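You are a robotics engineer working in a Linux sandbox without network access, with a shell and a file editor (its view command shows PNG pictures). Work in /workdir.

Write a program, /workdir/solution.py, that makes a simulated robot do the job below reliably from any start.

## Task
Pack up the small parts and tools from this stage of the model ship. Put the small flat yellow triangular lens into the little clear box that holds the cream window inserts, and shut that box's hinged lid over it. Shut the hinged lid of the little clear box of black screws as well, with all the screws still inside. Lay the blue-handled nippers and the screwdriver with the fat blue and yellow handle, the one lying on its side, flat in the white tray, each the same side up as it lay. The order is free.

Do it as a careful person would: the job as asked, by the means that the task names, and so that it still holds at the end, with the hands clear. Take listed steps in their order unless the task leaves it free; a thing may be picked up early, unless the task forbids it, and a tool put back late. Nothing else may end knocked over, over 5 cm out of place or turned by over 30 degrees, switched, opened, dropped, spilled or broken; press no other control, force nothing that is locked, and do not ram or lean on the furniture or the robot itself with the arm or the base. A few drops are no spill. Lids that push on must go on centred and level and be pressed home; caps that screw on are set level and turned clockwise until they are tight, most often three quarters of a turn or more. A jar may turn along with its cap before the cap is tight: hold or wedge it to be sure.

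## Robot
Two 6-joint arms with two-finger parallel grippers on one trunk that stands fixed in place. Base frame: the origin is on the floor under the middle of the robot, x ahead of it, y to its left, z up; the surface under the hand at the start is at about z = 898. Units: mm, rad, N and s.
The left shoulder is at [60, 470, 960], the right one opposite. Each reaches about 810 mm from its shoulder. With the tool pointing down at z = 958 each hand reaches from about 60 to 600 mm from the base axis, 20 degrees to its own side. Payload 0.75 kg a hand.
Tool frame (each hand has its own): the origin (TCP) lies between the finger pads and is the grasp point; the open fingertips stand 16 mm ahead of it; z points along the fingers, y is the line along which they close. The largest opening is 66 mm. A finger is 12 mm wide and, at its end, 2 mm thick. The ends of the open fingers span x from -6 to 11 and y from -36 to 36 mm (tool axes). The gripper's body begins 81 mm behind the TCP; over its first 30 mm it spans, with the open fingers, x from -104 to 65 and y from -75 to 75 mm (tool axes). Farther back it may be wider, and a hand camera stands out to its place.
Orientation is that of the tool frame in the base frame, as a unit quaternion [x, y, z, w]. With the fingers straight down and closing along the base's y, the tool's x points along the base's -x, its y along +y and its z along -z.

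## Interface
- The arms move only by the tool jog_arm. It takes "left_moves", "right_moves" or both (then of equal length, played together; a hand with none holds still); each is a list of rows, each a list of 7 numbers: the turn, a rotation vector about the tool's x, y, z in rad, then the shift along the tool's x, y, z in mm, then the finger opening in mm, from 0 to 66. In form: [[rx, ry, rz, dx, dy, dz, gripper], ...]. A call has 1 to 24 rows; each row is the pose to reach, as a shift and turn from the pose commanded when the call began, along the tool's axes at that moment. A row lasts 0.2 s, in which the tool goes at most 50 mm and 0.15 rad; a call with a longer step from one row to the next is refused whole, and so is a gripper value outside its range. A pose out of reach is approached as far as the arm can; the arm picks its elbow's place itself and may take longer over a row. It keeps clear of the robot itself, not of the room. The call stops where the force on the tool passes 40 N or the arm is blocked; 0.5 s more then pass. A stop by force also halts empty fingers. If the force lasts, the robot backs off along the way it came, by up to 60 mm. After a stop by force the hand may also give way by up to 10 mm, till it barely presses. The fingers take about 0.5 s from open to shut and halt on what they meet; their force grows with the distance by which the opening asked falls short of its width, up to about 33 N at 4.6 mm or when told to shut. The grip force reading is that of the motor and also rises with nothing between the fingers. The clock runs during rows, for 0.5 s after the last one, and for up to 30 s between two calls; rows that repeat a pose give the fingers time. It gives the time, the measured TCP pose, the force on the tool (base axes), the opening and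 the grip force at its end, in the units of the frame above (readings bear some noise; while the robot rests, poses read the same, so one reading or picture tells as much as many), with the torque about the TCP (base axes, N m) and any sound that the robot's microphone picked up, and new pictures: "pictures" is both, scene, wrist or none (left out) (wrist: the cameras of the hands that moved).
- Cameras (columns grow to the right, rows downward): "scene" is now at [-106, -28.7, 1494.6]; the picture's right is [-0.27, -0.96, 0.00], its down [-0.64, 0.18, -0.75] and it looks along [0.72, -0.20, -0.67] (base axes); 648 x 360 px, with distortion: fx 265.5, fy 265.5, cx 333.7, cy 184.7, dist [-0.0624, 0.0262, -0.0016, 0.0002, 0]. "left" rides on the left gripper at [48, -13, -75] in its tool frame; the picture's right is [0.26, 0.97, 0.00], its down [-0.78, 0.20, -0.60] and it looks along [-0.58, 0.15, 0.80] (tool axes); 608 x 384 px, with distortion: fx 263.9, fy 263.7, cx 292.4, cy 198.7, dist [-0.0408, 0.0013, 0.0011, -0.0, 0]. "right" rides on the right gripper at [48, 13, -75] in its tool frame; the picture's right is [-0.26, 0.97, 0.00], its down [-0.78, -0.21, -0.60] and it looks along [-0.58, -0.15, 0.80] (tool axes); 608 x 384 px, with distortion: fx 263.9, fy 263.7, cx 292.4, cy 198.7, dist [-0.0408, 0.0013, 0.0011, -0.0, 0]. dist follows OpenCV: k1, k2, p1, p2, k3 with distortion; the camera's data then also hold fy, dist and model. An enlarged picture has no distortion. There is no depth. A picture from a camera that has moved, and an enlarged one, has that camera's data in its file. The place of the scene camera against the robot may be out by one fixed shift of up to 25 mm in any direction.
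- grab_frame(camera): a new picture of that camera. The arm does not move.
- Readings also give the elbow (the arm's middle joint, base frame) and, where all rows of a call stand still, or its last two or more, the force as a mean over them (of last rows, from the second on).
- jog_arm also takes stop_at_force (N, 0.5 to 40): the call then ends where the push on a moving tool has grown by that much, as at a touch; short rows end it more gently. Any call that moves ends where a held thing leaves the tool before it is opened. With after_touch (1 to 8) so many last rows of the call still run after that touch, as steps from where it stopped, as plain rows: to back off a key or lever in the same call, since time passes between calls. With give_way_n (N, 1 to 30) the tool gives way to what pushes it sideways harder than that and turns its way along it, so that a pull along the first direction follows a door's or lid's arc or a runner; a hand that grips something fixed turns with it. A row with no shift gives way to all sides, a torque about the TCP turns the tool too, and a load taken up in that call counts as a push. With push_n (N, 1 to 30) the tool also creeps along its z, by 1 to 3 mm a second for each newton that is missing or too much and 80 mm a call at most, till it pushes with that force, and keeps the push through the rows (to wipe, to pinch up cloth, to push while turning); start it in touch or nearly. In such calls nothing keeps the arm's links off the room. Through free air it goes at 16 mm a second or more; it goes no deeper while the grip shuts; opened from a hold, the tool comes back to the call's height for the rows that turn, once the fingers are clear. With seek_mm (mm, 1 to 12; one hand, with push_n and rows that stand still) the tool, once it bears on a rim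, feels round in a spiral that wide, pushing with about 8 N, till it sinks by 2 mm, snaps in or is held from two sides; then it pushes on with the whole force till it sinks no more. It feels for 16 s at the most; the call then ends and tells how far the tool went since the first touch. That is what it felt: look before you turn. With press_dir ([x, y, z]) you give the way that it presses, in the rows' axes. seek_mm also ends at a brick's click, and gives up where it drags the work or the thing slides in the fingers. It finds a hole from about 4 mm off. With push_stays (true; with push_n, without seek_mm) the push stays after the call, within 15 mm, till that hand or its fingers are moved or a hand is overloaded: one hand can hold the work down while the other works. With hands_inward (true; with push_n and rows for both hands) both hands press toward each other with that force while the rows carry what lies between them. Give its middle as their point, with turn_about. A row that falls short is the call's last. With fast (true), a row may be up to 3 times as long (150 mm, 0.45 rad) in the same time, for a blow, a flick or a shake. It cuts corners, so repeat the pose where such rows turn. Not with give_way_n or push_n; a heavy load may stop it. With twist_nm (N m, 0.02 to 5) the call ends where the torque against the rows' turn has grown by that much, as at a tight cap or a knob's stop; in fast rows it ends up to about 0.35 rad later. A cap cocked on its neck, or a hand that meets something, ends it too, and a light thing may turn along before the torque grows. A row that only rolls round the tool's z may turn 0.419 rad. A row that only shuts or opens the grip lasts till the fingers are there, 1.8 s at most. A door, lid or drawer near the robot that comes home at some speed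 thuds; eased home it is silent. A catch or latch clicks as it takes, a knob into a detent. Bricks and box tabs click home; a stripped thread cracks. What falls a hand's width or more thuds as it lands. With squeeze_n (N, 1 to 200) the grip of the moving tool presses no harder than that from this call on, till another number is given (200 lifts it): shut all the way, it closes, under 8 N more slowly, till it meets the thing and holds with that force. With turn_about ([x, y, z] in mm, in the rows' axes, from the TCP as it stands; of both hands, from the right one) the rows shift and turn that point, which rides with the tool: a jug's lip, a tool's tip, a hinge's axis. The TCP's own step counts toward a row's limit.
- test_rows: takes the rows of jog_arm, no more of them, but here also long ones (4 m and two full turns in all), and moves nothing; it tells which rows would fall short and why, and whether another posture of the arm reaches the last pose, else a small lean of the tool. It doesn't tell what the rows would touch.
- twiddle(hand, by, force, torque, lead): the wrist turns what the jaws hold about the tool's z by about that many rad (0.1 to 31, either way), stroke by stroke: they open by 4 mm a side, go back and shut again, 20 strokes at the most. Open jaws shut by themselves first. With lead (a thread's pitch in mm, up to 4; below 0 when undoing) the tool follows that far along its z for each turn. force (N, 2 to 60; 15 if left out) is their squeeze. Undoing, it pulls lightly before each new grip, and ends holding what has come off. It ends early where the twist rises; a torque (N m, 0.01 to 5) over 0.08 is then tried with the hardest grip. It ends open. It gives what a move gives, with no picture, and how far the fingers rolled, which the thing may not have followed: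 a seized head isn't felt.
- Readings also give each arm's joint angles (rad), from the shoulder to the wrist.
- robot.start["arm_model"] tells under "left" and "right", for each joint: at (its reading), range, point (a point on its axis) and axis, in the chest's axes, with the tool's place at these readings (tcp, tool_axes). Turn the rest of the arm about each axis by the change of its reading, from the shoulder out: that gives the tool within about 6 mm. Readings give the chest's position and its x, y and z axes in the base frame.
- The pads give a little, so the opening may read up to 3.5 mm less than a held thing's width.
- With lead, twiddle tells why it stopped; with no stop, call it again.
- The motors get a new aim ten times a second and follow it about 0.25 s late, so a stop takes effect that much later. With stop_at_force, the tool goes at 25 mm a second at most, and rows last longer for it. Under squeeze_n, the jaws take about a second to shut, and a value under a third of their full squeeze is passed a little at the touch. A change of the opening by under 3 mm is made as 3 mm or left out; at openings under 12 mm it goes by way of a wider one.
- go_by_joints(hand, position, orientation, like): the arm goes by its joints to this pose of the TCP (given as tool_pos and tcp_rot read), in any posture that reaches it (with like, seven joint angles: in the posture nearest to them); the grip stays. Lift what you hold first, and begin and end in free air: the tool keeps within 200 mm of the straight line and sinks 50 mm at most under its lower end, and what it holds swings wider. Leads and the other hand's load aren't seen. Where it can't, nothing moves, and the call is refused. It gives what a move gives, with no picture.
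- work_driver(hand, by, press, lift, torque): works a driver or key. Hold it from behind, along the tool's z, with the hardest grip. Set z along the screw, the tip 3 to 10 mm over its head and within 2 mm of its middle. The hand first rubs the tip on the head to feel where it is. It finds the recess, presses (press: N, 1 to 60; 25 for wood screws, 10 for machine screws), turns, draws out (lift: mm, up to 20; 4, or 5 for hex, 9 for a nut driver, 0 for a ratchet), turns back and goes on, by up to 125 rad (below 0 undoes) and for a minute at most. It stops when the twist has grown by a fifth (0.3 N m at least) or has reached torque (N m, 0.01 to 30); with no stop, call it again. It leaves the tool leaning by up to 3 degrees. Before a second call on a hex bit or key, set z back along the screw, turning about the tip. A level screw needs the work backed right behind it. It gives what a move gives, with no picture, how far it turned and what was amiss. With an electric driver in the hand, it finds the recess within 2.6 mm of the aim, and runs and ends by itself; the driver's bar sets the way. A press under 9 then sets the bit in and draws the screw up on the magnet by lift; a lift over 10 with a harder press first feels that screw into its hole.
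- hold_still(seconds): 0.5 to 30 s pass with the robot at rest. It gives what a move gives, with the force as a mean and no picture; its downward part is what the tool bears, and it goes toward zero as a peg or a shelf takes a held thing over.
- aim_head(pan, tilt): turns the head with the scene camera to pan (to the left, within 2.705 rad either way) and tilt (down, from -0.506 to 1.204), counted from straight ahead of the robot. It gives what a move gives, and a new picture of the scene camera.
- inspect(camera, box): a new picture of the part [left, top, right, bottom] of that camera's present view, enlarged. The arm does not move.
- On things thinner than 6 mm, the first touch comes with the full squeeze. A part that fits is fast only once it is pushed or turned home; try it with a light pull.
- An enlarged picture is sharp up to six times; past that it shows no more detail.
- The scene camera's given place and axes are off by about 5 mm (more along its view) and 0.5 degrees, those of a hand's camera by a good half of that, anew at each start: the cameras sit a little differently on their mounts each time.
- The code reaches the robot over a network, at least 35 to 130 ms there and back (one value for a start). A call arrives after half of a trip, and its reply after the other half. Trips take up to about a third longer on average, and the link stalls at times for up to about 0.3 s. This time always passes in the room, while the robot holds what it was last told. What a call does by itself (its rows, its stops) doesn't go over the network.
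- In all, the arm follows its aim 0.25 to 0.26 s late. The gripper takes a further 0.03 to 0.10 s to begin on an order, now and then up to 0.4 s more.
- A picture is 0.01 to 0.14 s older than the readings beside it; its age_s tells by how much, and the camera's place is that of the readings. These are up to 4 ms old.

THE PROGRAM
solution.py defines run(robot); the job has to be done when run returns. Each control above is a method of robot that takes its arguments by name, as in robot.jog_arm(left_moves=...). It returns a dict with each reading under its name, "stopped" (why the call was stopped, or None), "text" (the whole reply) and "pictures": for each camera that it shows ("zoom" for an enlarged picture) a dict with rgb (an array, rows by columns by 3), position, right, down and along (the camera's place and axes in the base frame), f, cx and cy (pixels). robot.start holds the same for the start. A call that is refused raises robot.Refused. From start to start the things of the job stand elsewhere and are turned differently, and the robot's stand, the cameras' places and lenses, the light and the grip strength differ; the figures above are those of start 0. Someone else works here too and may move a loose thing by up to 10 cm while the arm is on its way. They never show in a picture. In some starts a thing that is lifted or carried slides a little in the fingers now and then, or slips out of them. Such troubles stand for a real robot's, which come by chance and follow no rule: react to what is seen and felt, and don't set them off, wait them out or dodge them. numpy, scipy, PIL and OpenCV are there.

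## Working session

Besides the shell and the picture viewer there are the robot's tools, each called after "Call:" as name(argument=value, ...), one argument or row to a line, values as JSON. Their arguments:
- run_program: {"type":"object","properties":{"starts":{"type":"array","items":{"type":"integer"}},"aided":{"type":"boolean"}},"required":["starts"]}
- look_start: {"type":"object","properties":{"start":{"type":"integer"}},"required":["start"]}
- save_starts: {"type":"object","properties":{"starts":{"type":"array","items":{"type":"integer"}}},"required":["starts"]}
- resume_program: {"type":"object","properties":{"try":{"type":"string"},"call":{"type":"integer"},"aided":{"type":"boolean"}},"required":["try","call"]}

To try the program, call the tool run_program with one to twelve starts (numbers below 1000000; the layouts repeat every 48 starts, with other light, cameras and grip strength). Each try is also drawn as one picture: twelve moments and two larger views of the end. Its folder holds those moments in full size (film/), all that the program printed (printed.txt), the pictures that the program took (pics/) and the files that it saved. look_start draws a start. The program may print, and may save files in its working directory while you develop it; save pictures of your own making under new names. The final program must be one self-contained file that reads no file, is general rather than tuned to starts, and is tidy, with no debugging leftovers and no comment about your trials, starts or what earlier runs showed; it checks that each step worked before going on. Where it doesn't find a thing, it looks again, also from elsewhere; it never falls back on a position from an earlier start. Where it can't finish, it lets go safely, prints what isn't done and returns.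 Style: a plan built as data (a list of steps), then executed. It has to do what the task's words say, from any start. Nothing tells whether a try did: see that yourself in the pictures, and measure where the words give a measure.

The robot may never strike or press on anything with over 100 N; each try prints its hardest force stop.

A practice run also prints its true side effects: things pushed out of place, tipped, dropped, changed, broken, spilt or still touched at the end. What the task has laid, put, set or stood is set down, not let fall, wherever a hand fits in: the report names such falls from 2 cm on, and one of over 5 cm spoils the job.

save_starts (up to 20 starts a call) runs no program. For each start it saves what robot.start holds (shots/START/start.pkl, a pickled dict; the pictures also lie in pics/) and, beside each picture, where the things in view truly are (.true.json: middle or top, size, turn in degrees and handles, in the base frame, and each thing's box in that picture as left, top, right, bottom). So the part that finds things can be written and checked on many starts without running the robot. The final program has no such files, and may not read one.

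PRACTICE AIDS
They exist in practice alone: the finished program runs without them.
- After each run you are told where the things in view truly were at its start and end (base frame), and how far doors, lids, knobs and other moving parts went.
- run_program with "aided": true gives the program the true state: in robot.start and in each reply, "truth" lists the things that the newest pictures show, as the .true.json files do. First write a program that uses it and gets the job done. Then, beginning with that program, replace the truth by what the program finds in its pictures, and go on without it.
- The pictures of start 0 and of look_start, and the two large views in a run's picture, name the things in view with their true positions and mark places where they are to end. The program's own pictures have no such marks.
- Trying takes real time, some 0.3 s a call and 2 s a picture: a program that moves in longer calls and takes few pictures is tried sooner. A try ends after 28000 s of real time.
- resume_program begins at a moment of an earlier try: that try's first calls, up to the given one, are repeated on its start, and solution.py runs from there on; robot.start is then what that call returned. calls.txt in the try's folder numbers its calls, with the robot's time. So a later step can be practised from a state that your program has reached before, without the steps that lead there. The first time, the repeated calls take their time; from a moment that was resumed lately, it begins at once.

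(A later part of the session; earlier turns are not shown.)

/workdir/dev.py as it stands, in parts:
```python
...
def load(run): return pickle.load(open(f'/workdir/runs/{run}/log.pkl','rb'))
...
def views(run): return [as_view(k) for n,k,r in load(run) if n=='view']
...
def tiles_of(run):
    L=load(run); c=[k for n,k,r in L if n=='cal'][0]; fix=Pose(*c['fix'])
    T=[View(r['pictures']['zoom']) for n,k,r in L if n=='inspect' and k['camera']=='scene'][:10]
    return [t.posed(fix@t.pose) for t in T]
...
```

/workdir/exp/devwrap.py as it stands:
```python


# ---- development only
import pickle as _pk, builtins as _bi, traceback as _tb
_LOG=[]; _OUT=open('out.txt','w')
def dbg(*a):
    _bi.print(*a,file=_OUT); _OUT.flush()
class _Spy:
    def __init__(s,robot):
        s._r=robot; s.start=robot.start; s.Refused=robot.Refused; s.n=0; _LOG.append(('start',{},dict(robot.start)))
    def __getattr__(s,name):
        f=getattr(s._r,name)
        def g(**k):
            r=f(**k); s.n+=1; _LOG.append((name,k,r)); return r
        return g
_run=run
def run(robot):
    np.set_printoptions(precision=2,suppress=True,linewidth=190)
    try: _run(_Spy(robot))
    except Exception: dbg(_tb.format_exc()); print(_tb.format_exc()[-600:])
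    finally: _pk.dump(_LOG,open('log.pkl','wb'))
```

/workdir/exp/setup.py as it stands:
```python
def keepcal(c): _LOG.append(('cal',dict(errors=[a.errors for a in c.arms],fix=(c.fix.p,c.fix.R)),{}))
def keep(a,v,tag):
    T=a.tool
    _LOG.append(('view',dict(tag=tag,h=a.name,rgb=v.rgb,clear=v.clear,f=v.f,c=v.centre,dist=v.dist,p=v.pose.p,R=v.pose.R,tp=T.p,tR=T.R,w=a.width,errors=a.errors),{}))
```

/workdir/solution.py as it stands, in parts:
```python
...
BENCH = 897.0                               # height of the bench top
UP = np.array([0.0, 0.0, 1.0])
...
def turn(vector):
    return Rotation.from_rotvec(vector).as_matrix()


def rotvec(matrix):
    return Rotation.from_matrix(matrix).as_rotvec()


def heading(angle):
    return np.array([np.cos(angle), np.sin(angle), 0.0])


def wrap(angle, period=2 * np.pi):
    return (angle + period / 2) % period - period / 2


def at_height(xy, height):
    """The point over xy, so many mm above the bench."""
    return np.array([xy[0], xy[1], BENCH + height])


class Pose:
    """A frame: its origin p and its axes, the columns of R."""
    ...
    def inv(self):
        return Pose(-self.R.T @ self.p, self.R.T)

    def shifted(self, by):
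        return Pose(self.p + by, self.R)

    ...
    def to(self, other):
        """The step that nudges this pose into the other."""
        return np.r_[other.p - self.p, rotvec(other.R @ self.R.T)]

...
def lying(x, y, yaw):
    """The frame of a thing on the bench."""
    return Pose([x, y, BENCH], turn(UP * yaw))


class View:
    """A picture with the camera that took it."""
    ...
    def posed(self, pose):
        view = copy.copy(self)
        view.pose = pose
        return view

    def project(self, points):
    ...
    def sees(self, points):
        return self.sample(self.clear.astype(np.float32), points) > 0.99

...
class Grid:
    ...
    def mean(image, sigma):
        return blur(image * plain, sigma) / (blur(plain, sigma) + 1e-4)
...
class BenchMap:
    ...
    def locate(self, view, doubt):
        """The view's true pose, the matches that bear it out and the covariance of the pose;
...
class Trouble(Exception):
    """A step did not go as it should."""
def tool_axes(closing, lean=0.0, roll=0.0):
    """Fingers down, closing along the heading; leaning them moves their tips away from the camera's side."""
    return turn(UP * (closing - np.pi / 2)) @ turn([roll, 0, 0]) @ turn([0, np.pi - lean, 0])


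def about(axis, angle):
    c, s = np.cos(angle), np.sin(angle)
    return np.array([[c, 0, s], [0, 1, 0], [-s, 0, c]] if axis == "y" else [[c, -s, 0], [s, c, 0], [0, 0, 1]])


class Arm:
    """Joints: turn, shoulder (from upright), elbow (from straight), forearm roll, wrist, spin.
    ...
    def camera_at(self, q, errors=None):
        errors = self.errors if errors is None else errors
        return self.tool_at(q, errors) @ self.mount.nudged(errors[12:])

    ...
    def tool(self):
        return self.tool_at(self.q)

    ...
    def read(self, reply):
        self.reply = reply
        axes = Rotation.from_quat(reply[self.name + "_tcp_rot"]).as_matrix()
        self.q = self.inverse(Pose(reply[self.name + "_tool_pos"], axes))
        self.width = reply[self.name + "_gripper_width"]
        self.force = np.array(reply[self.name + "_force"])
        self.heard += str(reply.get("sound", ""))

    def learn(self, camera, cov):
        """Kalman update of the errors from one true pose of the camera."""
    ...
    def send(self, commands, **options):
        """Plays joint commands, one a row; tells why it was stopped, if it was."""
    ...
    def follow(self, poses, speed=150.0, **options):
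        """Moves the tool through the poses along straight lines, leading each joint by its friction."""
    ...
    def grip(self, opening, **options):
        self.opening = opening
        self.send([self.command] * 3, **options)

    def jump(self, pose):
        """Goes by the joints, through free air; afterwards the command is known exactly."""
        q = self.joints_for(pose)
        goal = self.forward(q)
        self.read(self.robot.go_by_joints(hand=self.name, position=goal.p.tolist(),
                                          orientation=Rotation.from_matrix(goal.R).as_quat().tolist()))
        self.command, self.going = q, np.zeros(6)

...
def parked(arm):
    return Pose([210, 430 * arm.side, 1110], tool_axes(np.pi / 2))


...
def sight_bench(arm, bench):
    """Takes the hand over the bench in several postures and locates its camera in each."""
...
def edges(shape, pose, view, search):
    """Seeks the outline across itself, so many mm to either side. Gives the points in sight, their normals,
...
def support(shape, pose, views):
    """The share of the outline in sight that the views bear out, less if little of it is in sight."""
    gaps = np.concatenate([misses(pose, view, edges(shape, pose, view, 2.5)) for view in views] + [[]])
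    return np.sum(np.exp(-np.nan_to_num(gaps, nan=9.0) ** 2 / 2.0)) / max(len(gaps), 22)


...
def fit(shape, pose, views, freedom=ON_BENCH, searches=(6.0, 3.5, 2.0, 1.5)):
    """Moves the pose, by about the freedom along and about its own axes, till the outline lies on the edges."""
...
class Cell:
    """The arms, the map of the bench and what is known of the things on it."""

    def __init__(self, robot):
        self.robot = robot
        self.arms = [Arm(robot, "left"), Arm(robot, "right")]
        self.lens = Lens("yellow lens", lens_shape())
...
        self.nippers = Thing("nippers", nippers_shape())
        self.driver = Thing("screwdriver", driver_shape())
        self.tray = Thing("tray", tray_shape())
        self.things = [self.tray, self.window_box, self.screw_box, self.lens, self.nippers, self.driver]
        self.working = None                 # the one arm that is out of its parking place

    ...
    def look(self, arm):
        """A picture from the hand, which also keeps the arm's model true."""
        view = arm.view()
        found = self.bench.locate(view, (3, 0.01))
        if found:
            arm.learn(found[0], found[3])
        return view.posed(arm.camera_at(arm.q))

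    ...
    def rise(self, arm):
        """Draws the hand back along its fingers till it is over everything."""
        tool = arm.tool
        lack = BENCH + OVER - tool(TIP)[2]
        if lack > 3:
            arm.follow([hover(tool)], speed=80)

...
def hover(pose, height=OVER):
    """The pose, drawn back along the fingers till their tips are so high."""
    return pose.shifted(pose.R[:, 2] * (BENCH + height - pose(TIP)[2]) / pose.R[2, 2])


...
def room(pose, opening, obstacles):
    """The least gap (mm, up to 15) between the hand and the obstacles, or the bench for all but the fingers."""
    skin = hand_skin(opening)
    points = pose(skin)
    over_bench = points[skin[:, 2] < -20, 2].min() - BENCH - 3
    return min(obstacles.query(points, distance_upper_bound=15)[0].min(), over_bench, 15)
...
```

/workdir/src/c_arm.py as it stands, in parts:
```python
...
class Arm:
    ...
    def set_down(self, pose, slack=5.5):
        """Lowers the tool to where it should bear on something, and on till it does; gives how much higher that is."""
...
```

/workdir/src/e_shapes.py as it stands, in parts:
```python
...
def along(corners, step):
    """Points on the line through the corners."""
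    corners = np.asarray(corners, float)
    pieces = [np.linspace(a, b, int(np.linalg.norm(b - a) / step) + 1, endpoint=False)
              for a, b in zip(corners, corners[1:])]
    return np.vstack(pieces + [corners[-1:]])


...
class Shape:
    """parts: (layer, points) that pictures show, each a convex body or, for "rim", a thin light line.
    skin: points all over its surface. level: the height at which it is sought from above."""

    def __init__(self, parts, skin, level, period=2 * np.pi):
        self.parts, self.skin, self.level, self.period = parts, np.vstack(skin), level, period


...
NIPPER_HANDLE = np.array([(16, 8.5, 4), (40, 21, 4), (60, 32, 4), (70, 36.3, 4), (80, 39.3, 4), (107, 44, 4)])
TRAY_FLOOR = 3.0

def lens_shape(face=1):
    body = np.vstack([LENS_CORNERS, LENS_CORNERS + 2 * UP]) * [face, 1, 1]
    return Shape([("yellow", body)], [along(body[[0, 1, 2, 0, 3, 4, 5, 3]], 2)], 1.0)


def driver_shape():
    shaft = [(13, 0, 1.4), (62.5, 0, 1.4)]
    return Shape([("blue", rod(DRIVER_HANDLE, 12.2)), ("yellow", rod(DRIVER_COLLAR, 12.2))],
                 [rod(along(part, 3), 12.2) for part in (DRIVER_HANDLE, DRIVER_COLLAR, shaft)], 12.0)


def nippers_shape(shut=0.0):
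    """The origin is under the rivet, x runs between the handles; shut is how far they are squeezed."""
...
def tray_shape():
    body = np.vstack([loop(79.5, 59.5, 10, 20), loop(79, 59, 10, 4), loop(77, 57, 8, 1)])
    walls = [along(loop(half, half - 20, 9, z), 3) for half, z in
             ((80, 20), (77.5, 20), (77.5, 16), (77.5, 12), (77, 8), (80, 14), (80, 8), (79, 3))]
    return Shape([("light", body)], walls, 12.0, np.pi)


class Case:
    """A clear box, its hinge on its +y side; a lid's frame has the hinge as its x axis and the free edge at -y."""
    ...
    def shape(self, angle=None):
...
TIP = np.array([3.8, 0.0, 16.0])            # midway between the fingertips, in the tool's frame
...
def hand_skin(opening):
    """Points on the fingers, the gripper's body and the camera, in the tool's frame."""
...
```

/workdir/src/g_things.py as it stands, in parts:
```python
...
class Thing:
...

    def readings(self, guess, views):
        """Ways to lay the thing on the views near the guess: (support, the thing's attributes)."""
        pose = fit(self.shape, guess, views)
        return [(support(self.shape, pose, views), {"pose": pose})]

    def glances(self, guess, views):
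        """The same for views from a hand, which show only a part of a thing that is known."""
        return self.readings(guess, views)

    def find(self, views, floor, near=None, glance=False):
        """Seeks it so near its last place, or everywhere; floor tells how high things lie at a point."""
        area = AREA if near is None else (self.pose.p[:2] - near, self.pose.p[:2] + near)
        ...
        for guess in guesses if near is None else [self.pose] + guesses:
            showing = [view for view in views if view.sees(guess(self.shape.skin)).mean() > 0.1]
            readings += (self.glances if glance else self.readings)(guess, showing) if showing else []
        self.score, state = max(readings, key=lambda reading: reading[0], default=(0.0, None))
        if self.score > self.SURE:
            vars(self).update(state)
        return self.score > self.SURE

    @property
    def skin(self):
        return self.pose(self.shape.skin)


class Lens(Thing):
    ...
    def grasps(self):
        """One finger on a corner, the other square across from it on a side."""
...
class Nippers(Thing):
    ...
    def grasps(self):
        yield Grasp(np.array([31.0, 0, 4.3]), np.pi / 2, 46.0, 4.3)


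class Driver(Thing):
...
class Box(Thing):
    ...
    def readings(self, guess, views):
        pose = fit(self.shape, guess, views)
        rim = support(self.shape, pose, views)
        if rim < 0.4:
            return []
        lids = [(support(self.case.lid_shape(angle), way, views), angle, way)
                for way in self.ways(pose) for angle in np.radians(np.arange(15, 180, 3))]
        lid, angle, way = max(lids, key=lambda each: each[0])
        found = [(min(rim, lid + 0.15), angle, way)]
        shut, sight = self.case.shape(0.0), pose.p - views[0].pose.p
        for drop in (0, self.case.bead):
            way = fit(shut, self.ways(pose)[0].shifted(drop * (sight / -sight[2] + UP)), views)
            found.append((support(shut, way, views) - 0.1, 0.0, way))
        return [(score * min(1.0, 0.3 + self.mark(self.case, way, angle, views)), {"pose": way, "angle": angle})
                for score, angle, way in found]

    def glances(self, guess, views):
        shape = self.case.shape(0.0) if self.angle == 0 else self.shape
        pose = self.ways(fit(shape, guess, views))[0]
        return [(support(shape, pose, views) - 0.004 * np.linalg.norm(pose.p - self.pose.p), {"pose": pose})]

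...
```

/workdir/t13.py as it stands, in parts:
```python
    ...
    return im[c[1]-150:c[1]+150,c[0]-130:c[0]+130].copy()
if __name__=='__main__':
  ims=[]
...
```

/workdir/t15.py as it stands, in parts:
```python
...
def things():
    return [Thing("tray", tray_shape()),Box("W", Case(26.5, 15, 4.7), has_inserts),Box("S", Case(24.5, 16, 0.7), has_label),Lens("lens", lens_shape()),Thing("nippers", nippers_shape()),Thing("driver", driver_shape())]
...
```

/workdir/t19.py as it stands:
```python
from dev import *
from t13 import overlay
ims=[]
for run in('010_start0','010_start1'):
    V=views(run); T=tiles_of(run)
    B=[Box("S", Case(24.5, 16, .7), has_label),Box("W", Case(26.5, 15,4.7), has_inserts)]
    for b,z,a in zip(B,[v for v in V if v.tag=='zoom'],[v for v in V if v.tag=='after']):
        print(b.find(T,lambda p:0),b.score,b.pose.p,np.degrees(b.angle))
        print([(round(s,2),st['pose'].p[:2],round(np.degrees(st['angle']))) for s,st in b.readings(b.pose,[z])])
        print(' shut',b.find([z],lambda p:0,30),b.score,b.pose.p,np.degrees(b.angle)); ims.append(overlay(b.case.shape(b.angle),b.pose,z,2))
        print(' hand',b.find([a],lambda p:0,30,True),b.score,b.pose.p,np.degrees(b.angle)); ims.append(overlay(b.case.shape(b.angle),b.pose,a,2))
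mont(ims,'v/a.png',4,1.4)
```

View /workdir/v/a.png

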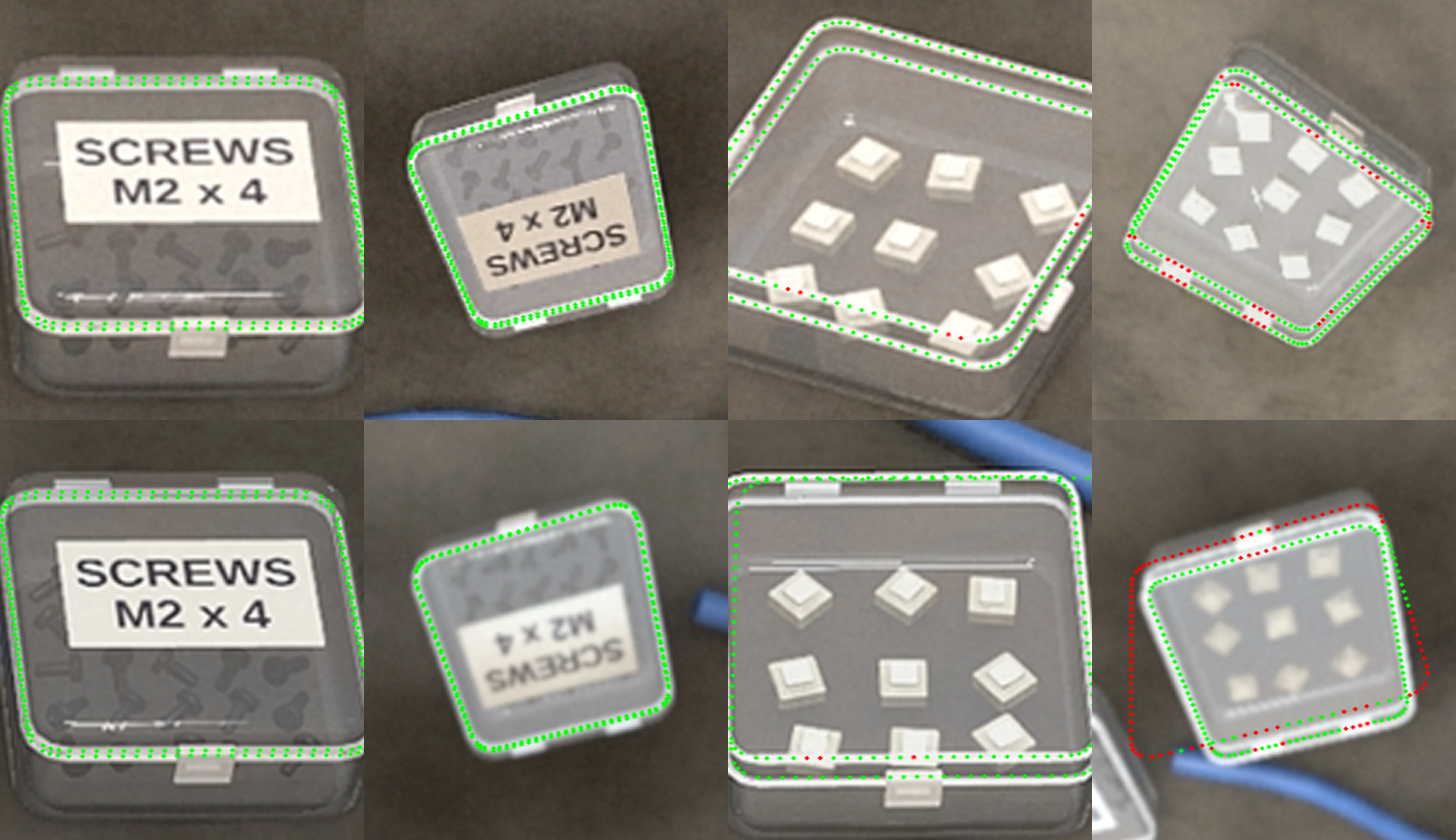

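```bash
cd /workdir && python3 - <<'E'
s=open('src/g_things.py').read()
old=s[s.index('        found = [(min(rim, lid + 0.15)'):s.index('        return [(score * min(1.0')]
s=s.replace(old,'''        shut, shut_pose = self.as_shut(pose, views)
        found = [(shut - 0.05, 0.0, shut_pose)] + ([] if self.clicked else [(min(rim, lid + 0.15), angle, way)])
''')
old=s[s.index('    def glances(self, guess, views):\n        shape'):s.index('    @property\n    def skin(self):\n        return self.pose(self.case')]
s=s.replace(old,'''    def glances(self, guess, views):
        pose = self.ways(fit(self.shape, guess, views))[0]
        score, pose = self.as_shut(pose, views) if self.angle == 0 else (support(self.shape, pose, views), pose)
        return [(score - min(0.01 * np.linalg.norm(pose.p - self.pose.p), 0.15), {"pose": pose})]

''')
s=s.replace('''    def readings(self, guess, views):
        pose = fit(self.shape, guess, views)
        rim =''','''    def as_shut(self, pose, views):
        """The rims of box and lid then run side by side, so the fit starts from several places."""
        shut = self.case.shape(0.0)
        fits = [fit(shut, self.ways(pose)[0].shifted([x, y, 0]), views, searches=(2.5, 1.5))
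                for x, y in itertools.product((-2.5, 0, 2.5), repeat=2)]
        return max(((support(shut, each, views), each) for each in fits), key=lambda pair: pair[0])

    def readings(self, guess, views):
        pose = fit(self.shape, guess, views)
        rim =''')
open('src/g_things.py','w').write(s)
E
python3 t19.py | grep -v '^\['
cat > src/h_cell.py <<'E'


# ---------------------------------------------------------------- the robot at its bench

OVER = 85.0                                 # fingertips so high pass over everything


def hover(pose, height=OVER):
    """The pose, drawn back along the fingers till their tips are so high."""
    return pose.shifted(pose.R[:, 2] * (BENCH + height - pose(TIP)[2]) / pose.R[2, 2])


def tips_at(point, axes):
    return Pose(point - axes @ TIP, axes)


def room(pose, opening, obstacles):
    """The least gap (mm, up to 15) between the hand and the obstacles, or the bench for all but the fingers."""
    skin = hand_skin(round(opening))
    points = pose(skin)
    over_bench = points[skin[:, 2] < -20, 2].min() - BENCH - 3
    return min(obstacles.query(points, distance_upper_bound=15)[0].min(), over_bench, 15)


def crowding(gap):
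    """What it costs to pass so near."""
    return np.inf if gap < 2.2 else 0.5 * max(10 - gap, 0) ** 2


def cheapest(options, further):
    """The best of the options (cost, choice), once the further cost of a choice, which is slow to get, is added."""
    best = (np.inf, None)
    for cost, choice in sorted(options, key=lambda option: option[0]):
        if cost >= best[0]:
            break
        total = cost + further(choice)
        if total < best[0]:
            best = (total, choice)
    return best


class Cell:
    """The arms, the map of the bench and what is known of the things on it."""

    def __init__(self, robot):
        self.robot = robot
        self.arms = [Arm(robot, "left"), Arm(robot, "right")]
        self.lens = Lens("yellow lens", lens_shape())
        self.window_box = Box("box of window inserts", Case(26.5, 15, 4.7), has_inserts)
        self.screw_box = Box("box of screws", Case(24.5, 16, 0.7), has_label)
        self.nippers = Nippers("nippers", nippers_shape())
        self.driver = Driver("screwdriver", driver_shape())
        self.tray = Thing("tray", tray_shape())
        self.things = [self.tray, self.window_box, self.screw_box, self.lens, self.nippers, self.driver]
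        self.missing = list(self.things)
        self.working = None                 # the one arm that is out of its parking place

    def calibrate(self):
        for arm in self.arms:
            arm.jump(parked(arm))
        self.fix = Pose()
        self.whole = View(self.robot.aim_head(pan=0.0, tilt=0.85)["pictures"]["scene"])
        tiles = self.tiles()
        self.bench, sightings = BenchMap(tiles), []
        for arm in self.arms:
            arm.jump(Pose([330, 300 * arm.side, 1080], tool_axes(np.pi / 2)))
            sightings.append(sight_bench(arm, self.bench))
            arm.go([parked(arm)], speed=200)
        self.fix = calibrate(self.arms, sightings, tiles[0].pose) @ tiles[0].pose.inv()
        self.whole, *tiles = (view.posed(self.fix @ view.pose) for view in [self.whole] + tiles)
        self.bench = BenchMap(tiles)
        for thing in self.things:
            thing.find(tiles, self.floor)

    # -- looking

    def look(self, arm):
        """A picture from the hand, which also keeps the arm's model true."""
        view = arm.view()
        found = self.bench.locate(view, (3, 0.01))
        if found:
            arm.learn(found[0], found[3])
        return view.posed(arm.camera_at(arm.q))

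    def zoom(self, point):
        """An enlarged picture of the scene camera about the point."""
        middle, size = self.whole.project(point), self.whole.size * self.whole.f[0] / 1250
        box = np.clip(np.r_[middle - size / 2, middle + size / 2], 0, np.tile(self.whole.size, 2))
        view = View(self.robot.inspect(camera="scene", box=[int(b) for b in box])["pictures"]["zoom"])
        return view.posed(self.fix @ view.pose)

    def tiles(self):
        return [self.zoom(at_height(xy, 0)) for xy in TILES]

    def floor(self, point):
        """How high a thing lies at this point: in the tray, on the inserts or on the bench."""
        for holder, inside, height in ((self.tray, (77, 57), TRAY_FLOOR), (self.window_box, (25, 25), INSERTS)):
            if holder.pose and np.all(np.abs(holder.pose.inv()(point)[:2]) < inside):
                return height
        return 0.0

    def floor_for(self, thing):
        holders = {self.lens: (TRAY_FLOOR, INSERTS), self.nippers: (TRAY_FLOOR,), self.driver: (TRAY_FLOOR,)}
        return lambda point: self.floor(point) * (self.floor(point) in holders.get(thing, ()))

    def survey(self):
        """With the arms out of the way, finds each thing anew: where it was, or else anywhere."""
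        self.park()
        views, tiles, self.missing = [], [], []
        for thing in self.things:
            if thing.pose and not any(view.sees(thing.skin).all() for view in views):
                views.append(self.zoom(thing.skin.mean(0)))
            if not (thing.pose and thing.find(views, self.floor_for(thing), near=25) and thing.score > 0.7):
                tiles = tiles or self.tiles()
                if not thing.find(tiles, self.floor_for(thing)):
                    self.missing.append(thing)

    def need(self, *things):
        """Seeks what the scene camera doesn't show with the hands' cameras, from above."""
        places = itertools.product((330, 470), (0, 170, 330), self.arms)
        for x, y, arm in sorted(places, key=lambda place: place[2].name):
            lost = [thing for thing in things if thing in self.missing]
            if not lost:
                return
            pose = tips_at(at_height((x, y * arm.side), 130), tool_axes(np.pi / 2 - 0.6 * arm.side * (y < 100), x / 1500))
            if arm.strain([pose]) < np.inf:
                self.bring(arm, pose)
                view = self.look(arm)
                self.missing = [thing for thing in self.missing
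                                if not (thing in lost and thing.find([view], self.floor_for(thing)))]
        if any(thing in self.missing for thing in things):
            raise Trouble("can't find the " + " or the ".join(thing.name for thing in things if thing in self.missing))

    def glance(self, arm, thing, near=20):
        """Brings a thing's pose up to date from the hand; it must be there, if enough of its place is in sight."""
        view = self.look(arm)
        in_sight = len(edges(thing.shape, thing.pose, view, 2.5)[0])
        if in_sight > 20 and not thing.find([view], self.floor_for(thing), near, glance=True):
            raise Trouble(f"the {thing.name} isn't where it was")

    def obstacles(self, *but):
        skins = [thing.skin for thing in self.things if thing.pose and thing not in but]
        return cKDTree(np.vstack(skins + [np.zeros((1, 3))]))

    # -- moving

    def rise(self, arm):
        """Draws the hand back along its fingers till it is over everything."""
        if arm.tool(TIP)[2] < BENCH + OVER - 8:
            arm.follow([hover(arm.tool)], speed=80)

    def park(self):
        if self.working:
            self.rise(self.working)
            self.working.go([parked(self.working)], speed=200)
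            self.working = None

    def bring(self, arm, pose):
        """Takes this hand, empty and open, to a pose over the things."""
        if self.working is not arm:
            self.park()
        self.working = arm
        self.rise(arm)
        arm.opening = 66.0
        arm.go([pose], speed=200, within=3)
E
sed -i 's/^TRAY_FLOOR = 3.0/TRAY_FLOOR, INSERTS = 3.0, 7.0              # heights of the floor of the tray and of the tops of the inserts/' src/e_shapes.py
sed -i 's/            thing.find(tiles, self.floor)$/            thing.find(tiles, self.floor_for(thing))/' src/h_cell.py
cat > src/i_lids.py <<'E'


# ---------------------------------------------------------------- shutting a lid

LEANS = np.radians(np.arange(-30, 41, 5))
CLOSINGS = np.arange(24) * np.pi / 12


def behind_lid(box, axes, angle, inset=12.0, gap=0.0):
    """The pose at which the shut fingers are that gap from the back of the lid, so far in from its free edge."""
    case, lid = box.case, box.pose @ box.case.lid(angle)
    pose = tips_at(lid([0, inset - case.reach, 0]), axes)
    hand = (lid.inv() @ pose)(hand_skin(0))
    over = (np.abs(hand[:, 0]) < case.half + 2) & (hand[:, 1] > -case.reach - 2) & (hand[:, 1] < 0)
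    return pose.shifted(lid.R[:, 2] * (case.LID + gap - hand[over, 2].min()))


def plan_push(cell, box):
    """The arm and the tool's axes for it, best with the camera over the box."""
    def poses(axes):
        start = behind_lid(box, axes, box.angle, gap=12)
        return [hover(start), start, behind_lid(box, axes, box.angle / 2), behind_lid(box, axes, 0.0, 7)]

    def further(choice):
        arm, axes = choice
        return arm.strain(poses(axes)) + crowding(min(room(pose, 0, obstacles) for pose in poses(axes)))
    obstacles = cell.obstacles(box)
    options = [(np.degrees(abs(lean)) + 10 + 10 * axes[:, 0] @ box.pose.R[:, 1], (arm, axes))
               for arm, lean, closing in itertools.product(cell.arms, LEANS, CLOSINGS)
               for axes in [tool_axes(closing, lean)]
               if arm.strain([tips_at(box.pose([0, 0, 25]), axes)]) < np.inf]
    cost, choice = cheapest(options, further)
    if not choice:
        raise Trouble(f"no hand gets at the lid of the {box.name}")
    return choice


def shut_lid(cell, box):
    """Pushes the lid over from behind, along its arc, and presses its free edge till it clicks."""
    cell.need(box)
    arm, axes = plan_push(cell, box)
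    cell.bring(arm, hover(behind_lid(box, axes, 0.0, 30)))
    cell.glance(arm, box)
    arm.heard, arm.opening = "", 0.0
    if box.angle > 0:
        arm.go([hover(behind_lid(box, axes, box.angle, gap=12))], speed=100)
        arm.grip(0.0)
        arm.go([behind_lid(box, axes, box.angle, gap=12)], speed=60, within=2.5)
        cell.glance(arm, box)
        for part in np.array_split(np.linspace(box.angle, 0.15, 14), 3):
            if arm.follow([behind_lid(box, axes, angle) for angle in part], speed=30):
                raise Trouble(f"the lid of the {box.name} didn't give way")
            if part[-1] > 0.3:
                cell.glance(arm, box, near=10)
    else:
        arm.grip(0.0)
    home = behind_lid(box, axes, 0.0, 7)
    arm.go([home.shifted(9 * UP)], speed=40, within=2)
    for depth in range(-3, 17, 2):
        clicked = "click" in arm.heard
        if arm.follow([home.shifted(-depth * UP)], speed=25) or (clicked and depth > 0):
            break
    box.angle, box.clicked = 0.0, "click" in arm.heard
    cell.rise(arm)
    if not box.clicked:
        raise Trouble(f"the lid of the {box.name} didn't click")


def is_shut(cell, box):
    return box.clicked and box.angle == 0 and box not in cell.missing
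E
cat > src/j_carry.py <<'E'


# ---------------------------------------------------------------- moving a thing

CARRY = 32.0                                # things are carried low: so high is their underside
Pick = collections.namedtuple("Pick", "arm grasp flip lean")


def gripping(thing, pick):
    """The tool's pose for that pick. Leaning fingers reach lowest with one corner, which goes to a thin thing."""
    grasp = pick.grasp
    axes = tool_axes(thing.pose.yaw + grasp.closing + pick.flip, pick.lean)
    corner = np.clip(pick.lean / 0.25, -1, 1) * 3.4 * (grasp.depth < 2)
    pose = Pose(thing.pose(grasp.point) - axes @ (TIP + [corner, 0, 0]), axes)
    lowest = pose([[-1, 0, 16], [8.7, 0, 16]])[:, 2].min()
    return pose.shifted(axes[:, 2] * (thing.pose(grasp.point)[2] - grasp.depth - lowest) / axes[2, 2])


def lifted(pose, held):
    """The pose raised till the held thing, given by its skin in the tool's frame, is at the height for carrying."""
    return pose.shifted(UP * (BENCH + CARRY - pose(held)[:, 2].min()))


def route(arm, start, end, held, opening, obstacles):
    """A level way between two poses, straight or round an open lid, that turns about the upright: (cost, poses)."""
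    twist = np.arctan2(*np.linalg.svd(end.R[:2] @ start.R[:2].T)[0][:1, :2][0]) * 0
    spin = np.arctan2(end.R[1, 1], end.R[0, 1]) - np.arctan2(start.R[1, 1], start.R[0, 1])
    side = np.cross(UP, end.p - start.p) / (np.linalg.norm((end.p - start.p)[:2]) + 1e-6)

    def way(spin, via):
        tilt = rotvec((about("z", spin) @ start.R).T @ end.R)
        line = along([start.p, *via, end.p], 20)
        steps = np.linspace(0, 1, max(len(line), int(abs(spin) / 0.25) + 2))
        places = np.array([np.interp(steps, np.linspace(0, 1, len(line)), axis) for axis in line.T]).T
        return [Pose(p, about("z", t * spin) @ start.R @ turn(t * tilt)) for t, p in zip(steps, places)]

    def further(poses):
        strain = arm.strain(poses)
        return strain if strain == np.inf else strain + crowding(min(
            min(room(pose, opening, obstacles), obstacles.query(pose(held), distance_upper_bound=15)[0].min())
            for pose in poses))
    vias = [[]] + [[end.p + 75 * heading(a)] for a in np.arange(8) * np.pi / 4]
    vias += [[start.p + 90 * side * s, end.p + 90 * side * s] for s in (1, -1)]
    vias += [[start.p + UP * (OVER - CARRY), end.p + UP * (OVER - CARRY)]]
    options = [(abs(angle) + 8 * len(via) + 60 * any(p[2] > start.p[2] + 40 for p in via), way(angle, via))
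               for angle in (wrap(spin), wrap(spin) - np.copysign(2 * np.pi, wrap(spin))) for via in vias]
    return cheapest(options, further)


def plan_place(arm, thing, start, hold, opening, places, obstacles):
    """The best of the places for a thing so held: (cost, (the tool's pose there, the way to it))."""
    held, ways = hold(thing.shape.skin), {}

    def further(pose):
        cost = crowding(min(room(pose, opening, obstacles), room(hover(pose, 45), opening, obstacles)))
        if cost < np.inf:
            trip, ways[pose] = route(arm, lifted(start, held), lifted(pose, held), held, opening, obstacles)
            return cost + trip
        return cost
    options = [(cost + arm.strain([pose, lifted(pose, held), hover(pose)]), pose) for cost, pose in places(hold)]
    cost, pose = cheapest(sorted(options, key=lambda option: option[0])[:40], further)
    return cost, (pose, ways.get(pose))


def plan_pick(cell, thing, places):
    """The pick from which one of the places is reached best: (cost, pick)."""
    obstacles = cell.obstacles(thing)

    def further(pick):
        pose, opening = gripping(thing, pick), pick.grasp.width + 10
        cost = crowding(min(room(hover(pose, height), opening, obstacles) for height in (pose(TIP)[2] - BENCH, 30, 60)))
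        if cost == np.inf:
            return cost
        return cost + plan_place(pick.arm, thing, pose, pose.inv() @ thing.pose, opening, places, obstacles)[0]
    best = (np.inf, None)
    for arm in cell.arms:
        picks = [Pick(arm, *each) for each in itertools.product(thing.grasps(), (0, np.pi), LEANS)]
        options = [(thing.LEAN_COST * np.degrees(abs(pick.lean)) + arm.strain([hover(pose), pose, pose.shifted(CARRY * UP)]), pick)
                   for pick in picks for pose in [gripping(thing, pick)]]
        options = [option for option in sorted(options, key=lambda option: option[0])[:12] if option[0] < best[0]]
        best = min(best, cheapest(options, further), key=lambda option: option[0])
    return best


def holds(arm, thing, grasp):
    return grasp.width - thing.GIVE < arm.width < grasp.width + 3


def take(cell, thing, pick):
    """Looks twice on the way down, grips the thing and lifts it; gives its pose in the tool's frame."""
    arm, pose = pick.arm, gripping(thing, pick)
    cell.bring(arm, hover(pose))
    for height in (thing.skin[:, 2].max() - BENCH + 14, None):
        cell.glance(arm, thing)
        picks = [pick._replace(grasp=grasp, flip=flip) for grasp in thing.grasps() for flip in (0, np.pi)]
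        pick = min(picks, key=lambda each: np.linalg.norm(pose.to(gripping(thing, each))[3:]))
        pose = gripping(thing, pick)
        if room(pose, pick.grasp.width + 10, cell.obstacles(thing)) < 2:
            raise Trouble(f"there is no room for the fingers at the {thing.name}")
        if height:
            arm.opening = pick.grasp.width + 10
            arm.go([hover(pose, height + 12), hover(pose, height)], speed=80, within=1.5)
    if pose(TIP)[2] > thing.pose.p[2] + 2.9 + 2 * abs(pick.lean):
        arm.go([pose], speed=40, within=1.2)
    else:
        arm.go([hover(pose, pose(TIP)[2] - BENCH + 5)], speed=40, within=0.8)
        dbg('gap',arm.set_down(pose))
    dbg('at grasp',pose.to(arm.tool))
    arm.grip(0.0, squeeze_n=thing.SQUEEZE)
    arm.send([arm.command] * 4)
    dbg('width',arm.width,pick.grasp.width)
    if not holds(arm, thing, pick.grasp):
        raise Trouble(f"the fingers missed the {thing.name}")
    hold = arm.tool.inv() @ thing.pose
    hold = hold.shifted([0, -hold(pick.grasp.point)[1], 0])
    arm.go([arm.tool.shifted(5 * UP), lifted(pose, hold(thing.shape.skin))], speed=50)
    return pick, pose, hold


def move(cell, thing, pick, places, holder):
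    arm = pick.arm
    pick, origin, hold = take(cell, thing, pick)
    opening = pick.grasp.width + 8
    cell.look(arm)
    cost, (pose, way) = plan_place(arm, thing, origin, hold, opening, places, cell.obstacles(thing))
    if not pose:
        raise Trouble(f"there is no way to the place for the {thing.name}")
    arm.go(way, speed=100, within=3)
    if holder:
        before = holder.pose
        cell.glance(arm, holder)
        pose = holder.pose @ before.inv() @ pose
    if not holds(arm, thing, pick.grasp):
        raise Trouble(f"the {thing.name} slipped out")
    arm.go([lifted(pose, hold(thing.shape.skin)), pose.shifted(5 * UP)], speed=50, within=1.2)
    dbg('place gap',arm.set_down(pose, 3.0), pose.to(arm.tool))
    cell.look(arm)
    arm.grip(opening)
    thing.pose = lying(*(arm.tool @ hold).p[:2], (arm.tool @ hold).yaw)
    thing.pose = thing.pose.shifted(UP * cell.floor_for(thing)(thing.skin.mean(0)))
    arm.follow([arm.tool.shifted(6 * UP), hover(arm.tool.shifted(6 * UP), 45)], speed=50)
    cell.look(arm)


def put(cell, thing, holder, places):
    cell.need(thing, holder)
    cost, pick = plan_pick(cell, thing, places)
    dbg(thing.name, cost, pick and (pick.arm.name, np.degrees(pick.lean), pick.flip))
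    if not pick:
        raise Trouble(f"no hand can take the {thing.name} to the {holder.name}")
    move(cell, thing, pick, places, holder)


def put_lens(cell):
    box = cell.window_box

    def places(hold):
        for lean, closing, front in itertools.product(LEANS[::2], CLOSINGS, (2, 7)):
            pose = tips_at(box.pose([0, -front, 0]), tool_axes(closing, lean))
            lowest = pose(np.vstack([hold(cell.lens.shape.skin), [[-1, 0, 16], [8.7, 0, 16]]]))[:, 2].min()
            tilt = np.degrees(np.arccos(np.clip((pose @ hold).R[2, 2], -1, 1)))
            yield tilt + 0.3 * np.degrees(abs(lean)) + front, pose.shifted(UP * (BENCH + INSERTS + 1.5 - lowest))
    put(cell, cell.lens, box, places)


def in_box(cell):
    lens, box = cell.lens, cell.window_box
    return not {lens, box} & set(cell.missing) and np.abs(box.pose.inv()(lens.skin)[:, :2]).max() < box.case.half + 1


def put_nippers(cell):
    def places(hold):
        for yaw in (0, np.pi):
            yield 0.0, cell.tray.pose @ Pose(TRAY_FLOOR * UP, about("z", yaw)) @ Pose([-45, 0, 0]) @ hold.inv()
    put(cell, cell.nippers, cell.tray, places)


def put_driver(cell):
    def places(hold):
        yield 0.0, cell.nippers.pose @ Pose([45, 0, 0], about("z", np.pi)) @ hold.inv()
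    put(cell, cell.driver, cell.tray, places)


def in_tray(cell, thing):
    return not {thing, cell.tray} & set(cell.missing) and np.all(np.abs(cell.tray.pose.inv()(thing.skin)[:, :2]) < (78.5, 58.5))
E
sed -i '/^    twist = np.arctan2(\*np.linalg/d' src/j_carry.py
cat > src/k_plan.py <<'E'


# ---------------------------------------------------------------- the plan

Step = collections.namedtuple("Step", "name do done after", defaults=[None])

PLAN = [
    Step("shut the box of screws", lambda cell: shut_lid(cell, cell.screw_box),
         lambda cell: is_shut(cell, cell.screw_box)),
    Step("put the lens in the box of inserts", put_lens, in_box),
    Step("shut the box of inserts", lambda cell: shut_lid(cell, cell.window_box),
         lambda cell: is_shut(cell, cell.window_box), after=in_box),
    Step("lay the nippers in the tray", put_nippers, lambda cell: in_tray(cell, cell.nippers)),
    Step("lay the screwdriver in the tray", put_driver, lambda cell: in_tray(cell, cell.driver)),
]


def run(robot):
    cell = Cell(robot)
    cell.calibrate()
    cell.survey()
    for step in PLAN:
        for attempt in range(2):
            if step.done(cell):
                break
            try:
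                step.do(cell)
            except Trouble as trouble:
                print(f"{step.name}: {trouble}")
                if cell.working:
                    cell.working.grip(min(cell.working.width + 15, 66))
            cell.survey()
    for step in PLAN:
        if not step.done(cell):
            print("not done:", step.name)
E
cat > exp/spy2.py <<'E'
def _wrap():
    look,zoom,survey,cal,find,go=Cell.look,Cell.zoom,Cell.survey,Cell.calibrate,Thing.find,Arm.go
    def l(s,a):
        v=look(s,a); keep(a,v,'h%d'%s.robot.n); return v
    def z(s,p):
        v=zoom(s,p)
        if hasattr(s,'bench'): keep(s.arms[0],v,'z%d'%s.robot.n)
        return v
    def su(s):
        survey(s); dbg('== survey',s.robot.n,'missing',[t.name for t in s.missing])
    def c(s):
        cal(s); keepcal(s)
    def f(s,views,floor,near=None,glance=False):
        p=s.pose; r=find(s,views,floor,near,glance)
        d=p.to(s.pose) if p else np.zeros(6)
        if glance or not r or not p or np.abs(d[:2]).max()>1.5 or s.score<0.7:
            dbg(' glance' if glance else ' find',s.name[-8:],near,'%.2f'%s.score,s.pose and (s.pose.p-[0,0,BENCH]).round(1),s.pose and round(np.degrees(s.pose.yaw)),'d',d[:2].round(1),round(np.degrees(d[5]),1),'lid %d'%np.degrees(s.angle) if getattr(s,'angle',None) is not None else '')
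        return r
    Cell.look,Cell.zoom,Cell.survey,Cell.calibrate,Thing.find=l,z,su,c,f
_wrap()
E
cat > build.sh <<'E'
cd /workdir; cat src/*.py exp/setup.py exp/spy2.py exp/devwrap.py > solution.py; python3 -c "import solution" && rm -f out.txt
E
sh build.sh
cat > t20.py <<'E'
from dev import *
import builtins; dbg=print
class R:
    def __init__(s,L): s.start=L[0][2]
def cell_of(run):
    L=load(run); c=Cell(R(L)); cal=[k for n,k,r in L if n=='cal'][0]
    for a,e in zip(c.arms,cal['errors']): a.errors=e
    T=tiles_of(run)
    for t in c.things: t.find(T,c.floor_for(t))
    c.missing=[]; return c
if __name__=='__main__':
  import dev
  dev.dbg=print; dev.move=lambda *a:None
  for run in('010_start0','010_start1'):
    c=cell_of(run)
    for b in(c.screw_box,c.window_box):
        t0=time.time(); a,R_=plan_push(c,b); print(b.name,a.name,R_[:,0],time.time()-t0)
    c.screw_box.angle=0.
    t0=time.time(); put_lens(c); print(time.time()-t0); c.window_box.angle=0.
    t0=time.time(); put_nippers(c); print(time.time()-t0); c.nippers.pose=c.tray.pose@Pose([-45,0,3])
    t0=time.time(); put_driver(c); print(time.time()-t0)
E
python3 t20.py
```

```text
True 0.9182695634793479 [ 439.   -107.98  897.  ] 105.00000000000001
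 shut True 0.8780868932955561 [ 437.27 -108.05  897.  ] 0.0
 hand True 0.9328513547255369 [ 437.14 -107.98  897.  ] 0.0
True 0.8921572960769909 [475.88  84.71 897.  ] 105.00000000000001
 shut True 0.865200447606978 [477.78  90.17 897.  ] 0.0
 hand True 0.7836436257981539 [478.13  90.46 897.  ] 0.0
True 0.9253241059046637 [ 386.17 -111.41  897.  ] 105.00000000000001
 shut True 0.8819449838397941 [ 385.63 -111.24  897.  ] 0.0
 hand True 0.9155359127363175 [ 385.56 -111.07  897.  ] 0.0
True 0.949217169517852 [360.01 -35.45 897.  ] 105.00000000000001
 shut True 0.8526520139305638 [357.19 -35.22 897.  ] 0.0
 hand True 0.6915213718192326 [357.26 -35.26 897.  ] 0.0
box of screws right [-0.84 -0.48 -0.26] 0.2209780216217041
box of window inserts left [-0.45  0.78 -0.42] 0.1878056526184082
yellow lens 31.17693948096422 ('left', np.float64(0.0), 0)
4.213946580886841
nippers 36.56279766750651 ('right', np.float64(29.999999999999996), 3.141592653589793)
0.12097573280334473
screwdriver 2.926797722090746 ('right', np.float64(0.0), 3.141592653589793)
0.05096626281738281
box of screws right [-0.95 -0.25 -0.17] 0.11506795883178711
box of window inserts right [-0.68 -0.68 -0.26] 0.2619509696960449
yellow lens 38.094843163847806 ('left', np.float64(5.0), 0)
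4.840885639190674
nippers 26.257190662466908 ('right', np.float64(25.0), 3.141592653589793)
0.40742015838623047
screwdriver 2.9273733465802088 ('right', np.float64(0.0), 3.141592653589793)
0.048294782638549805
```

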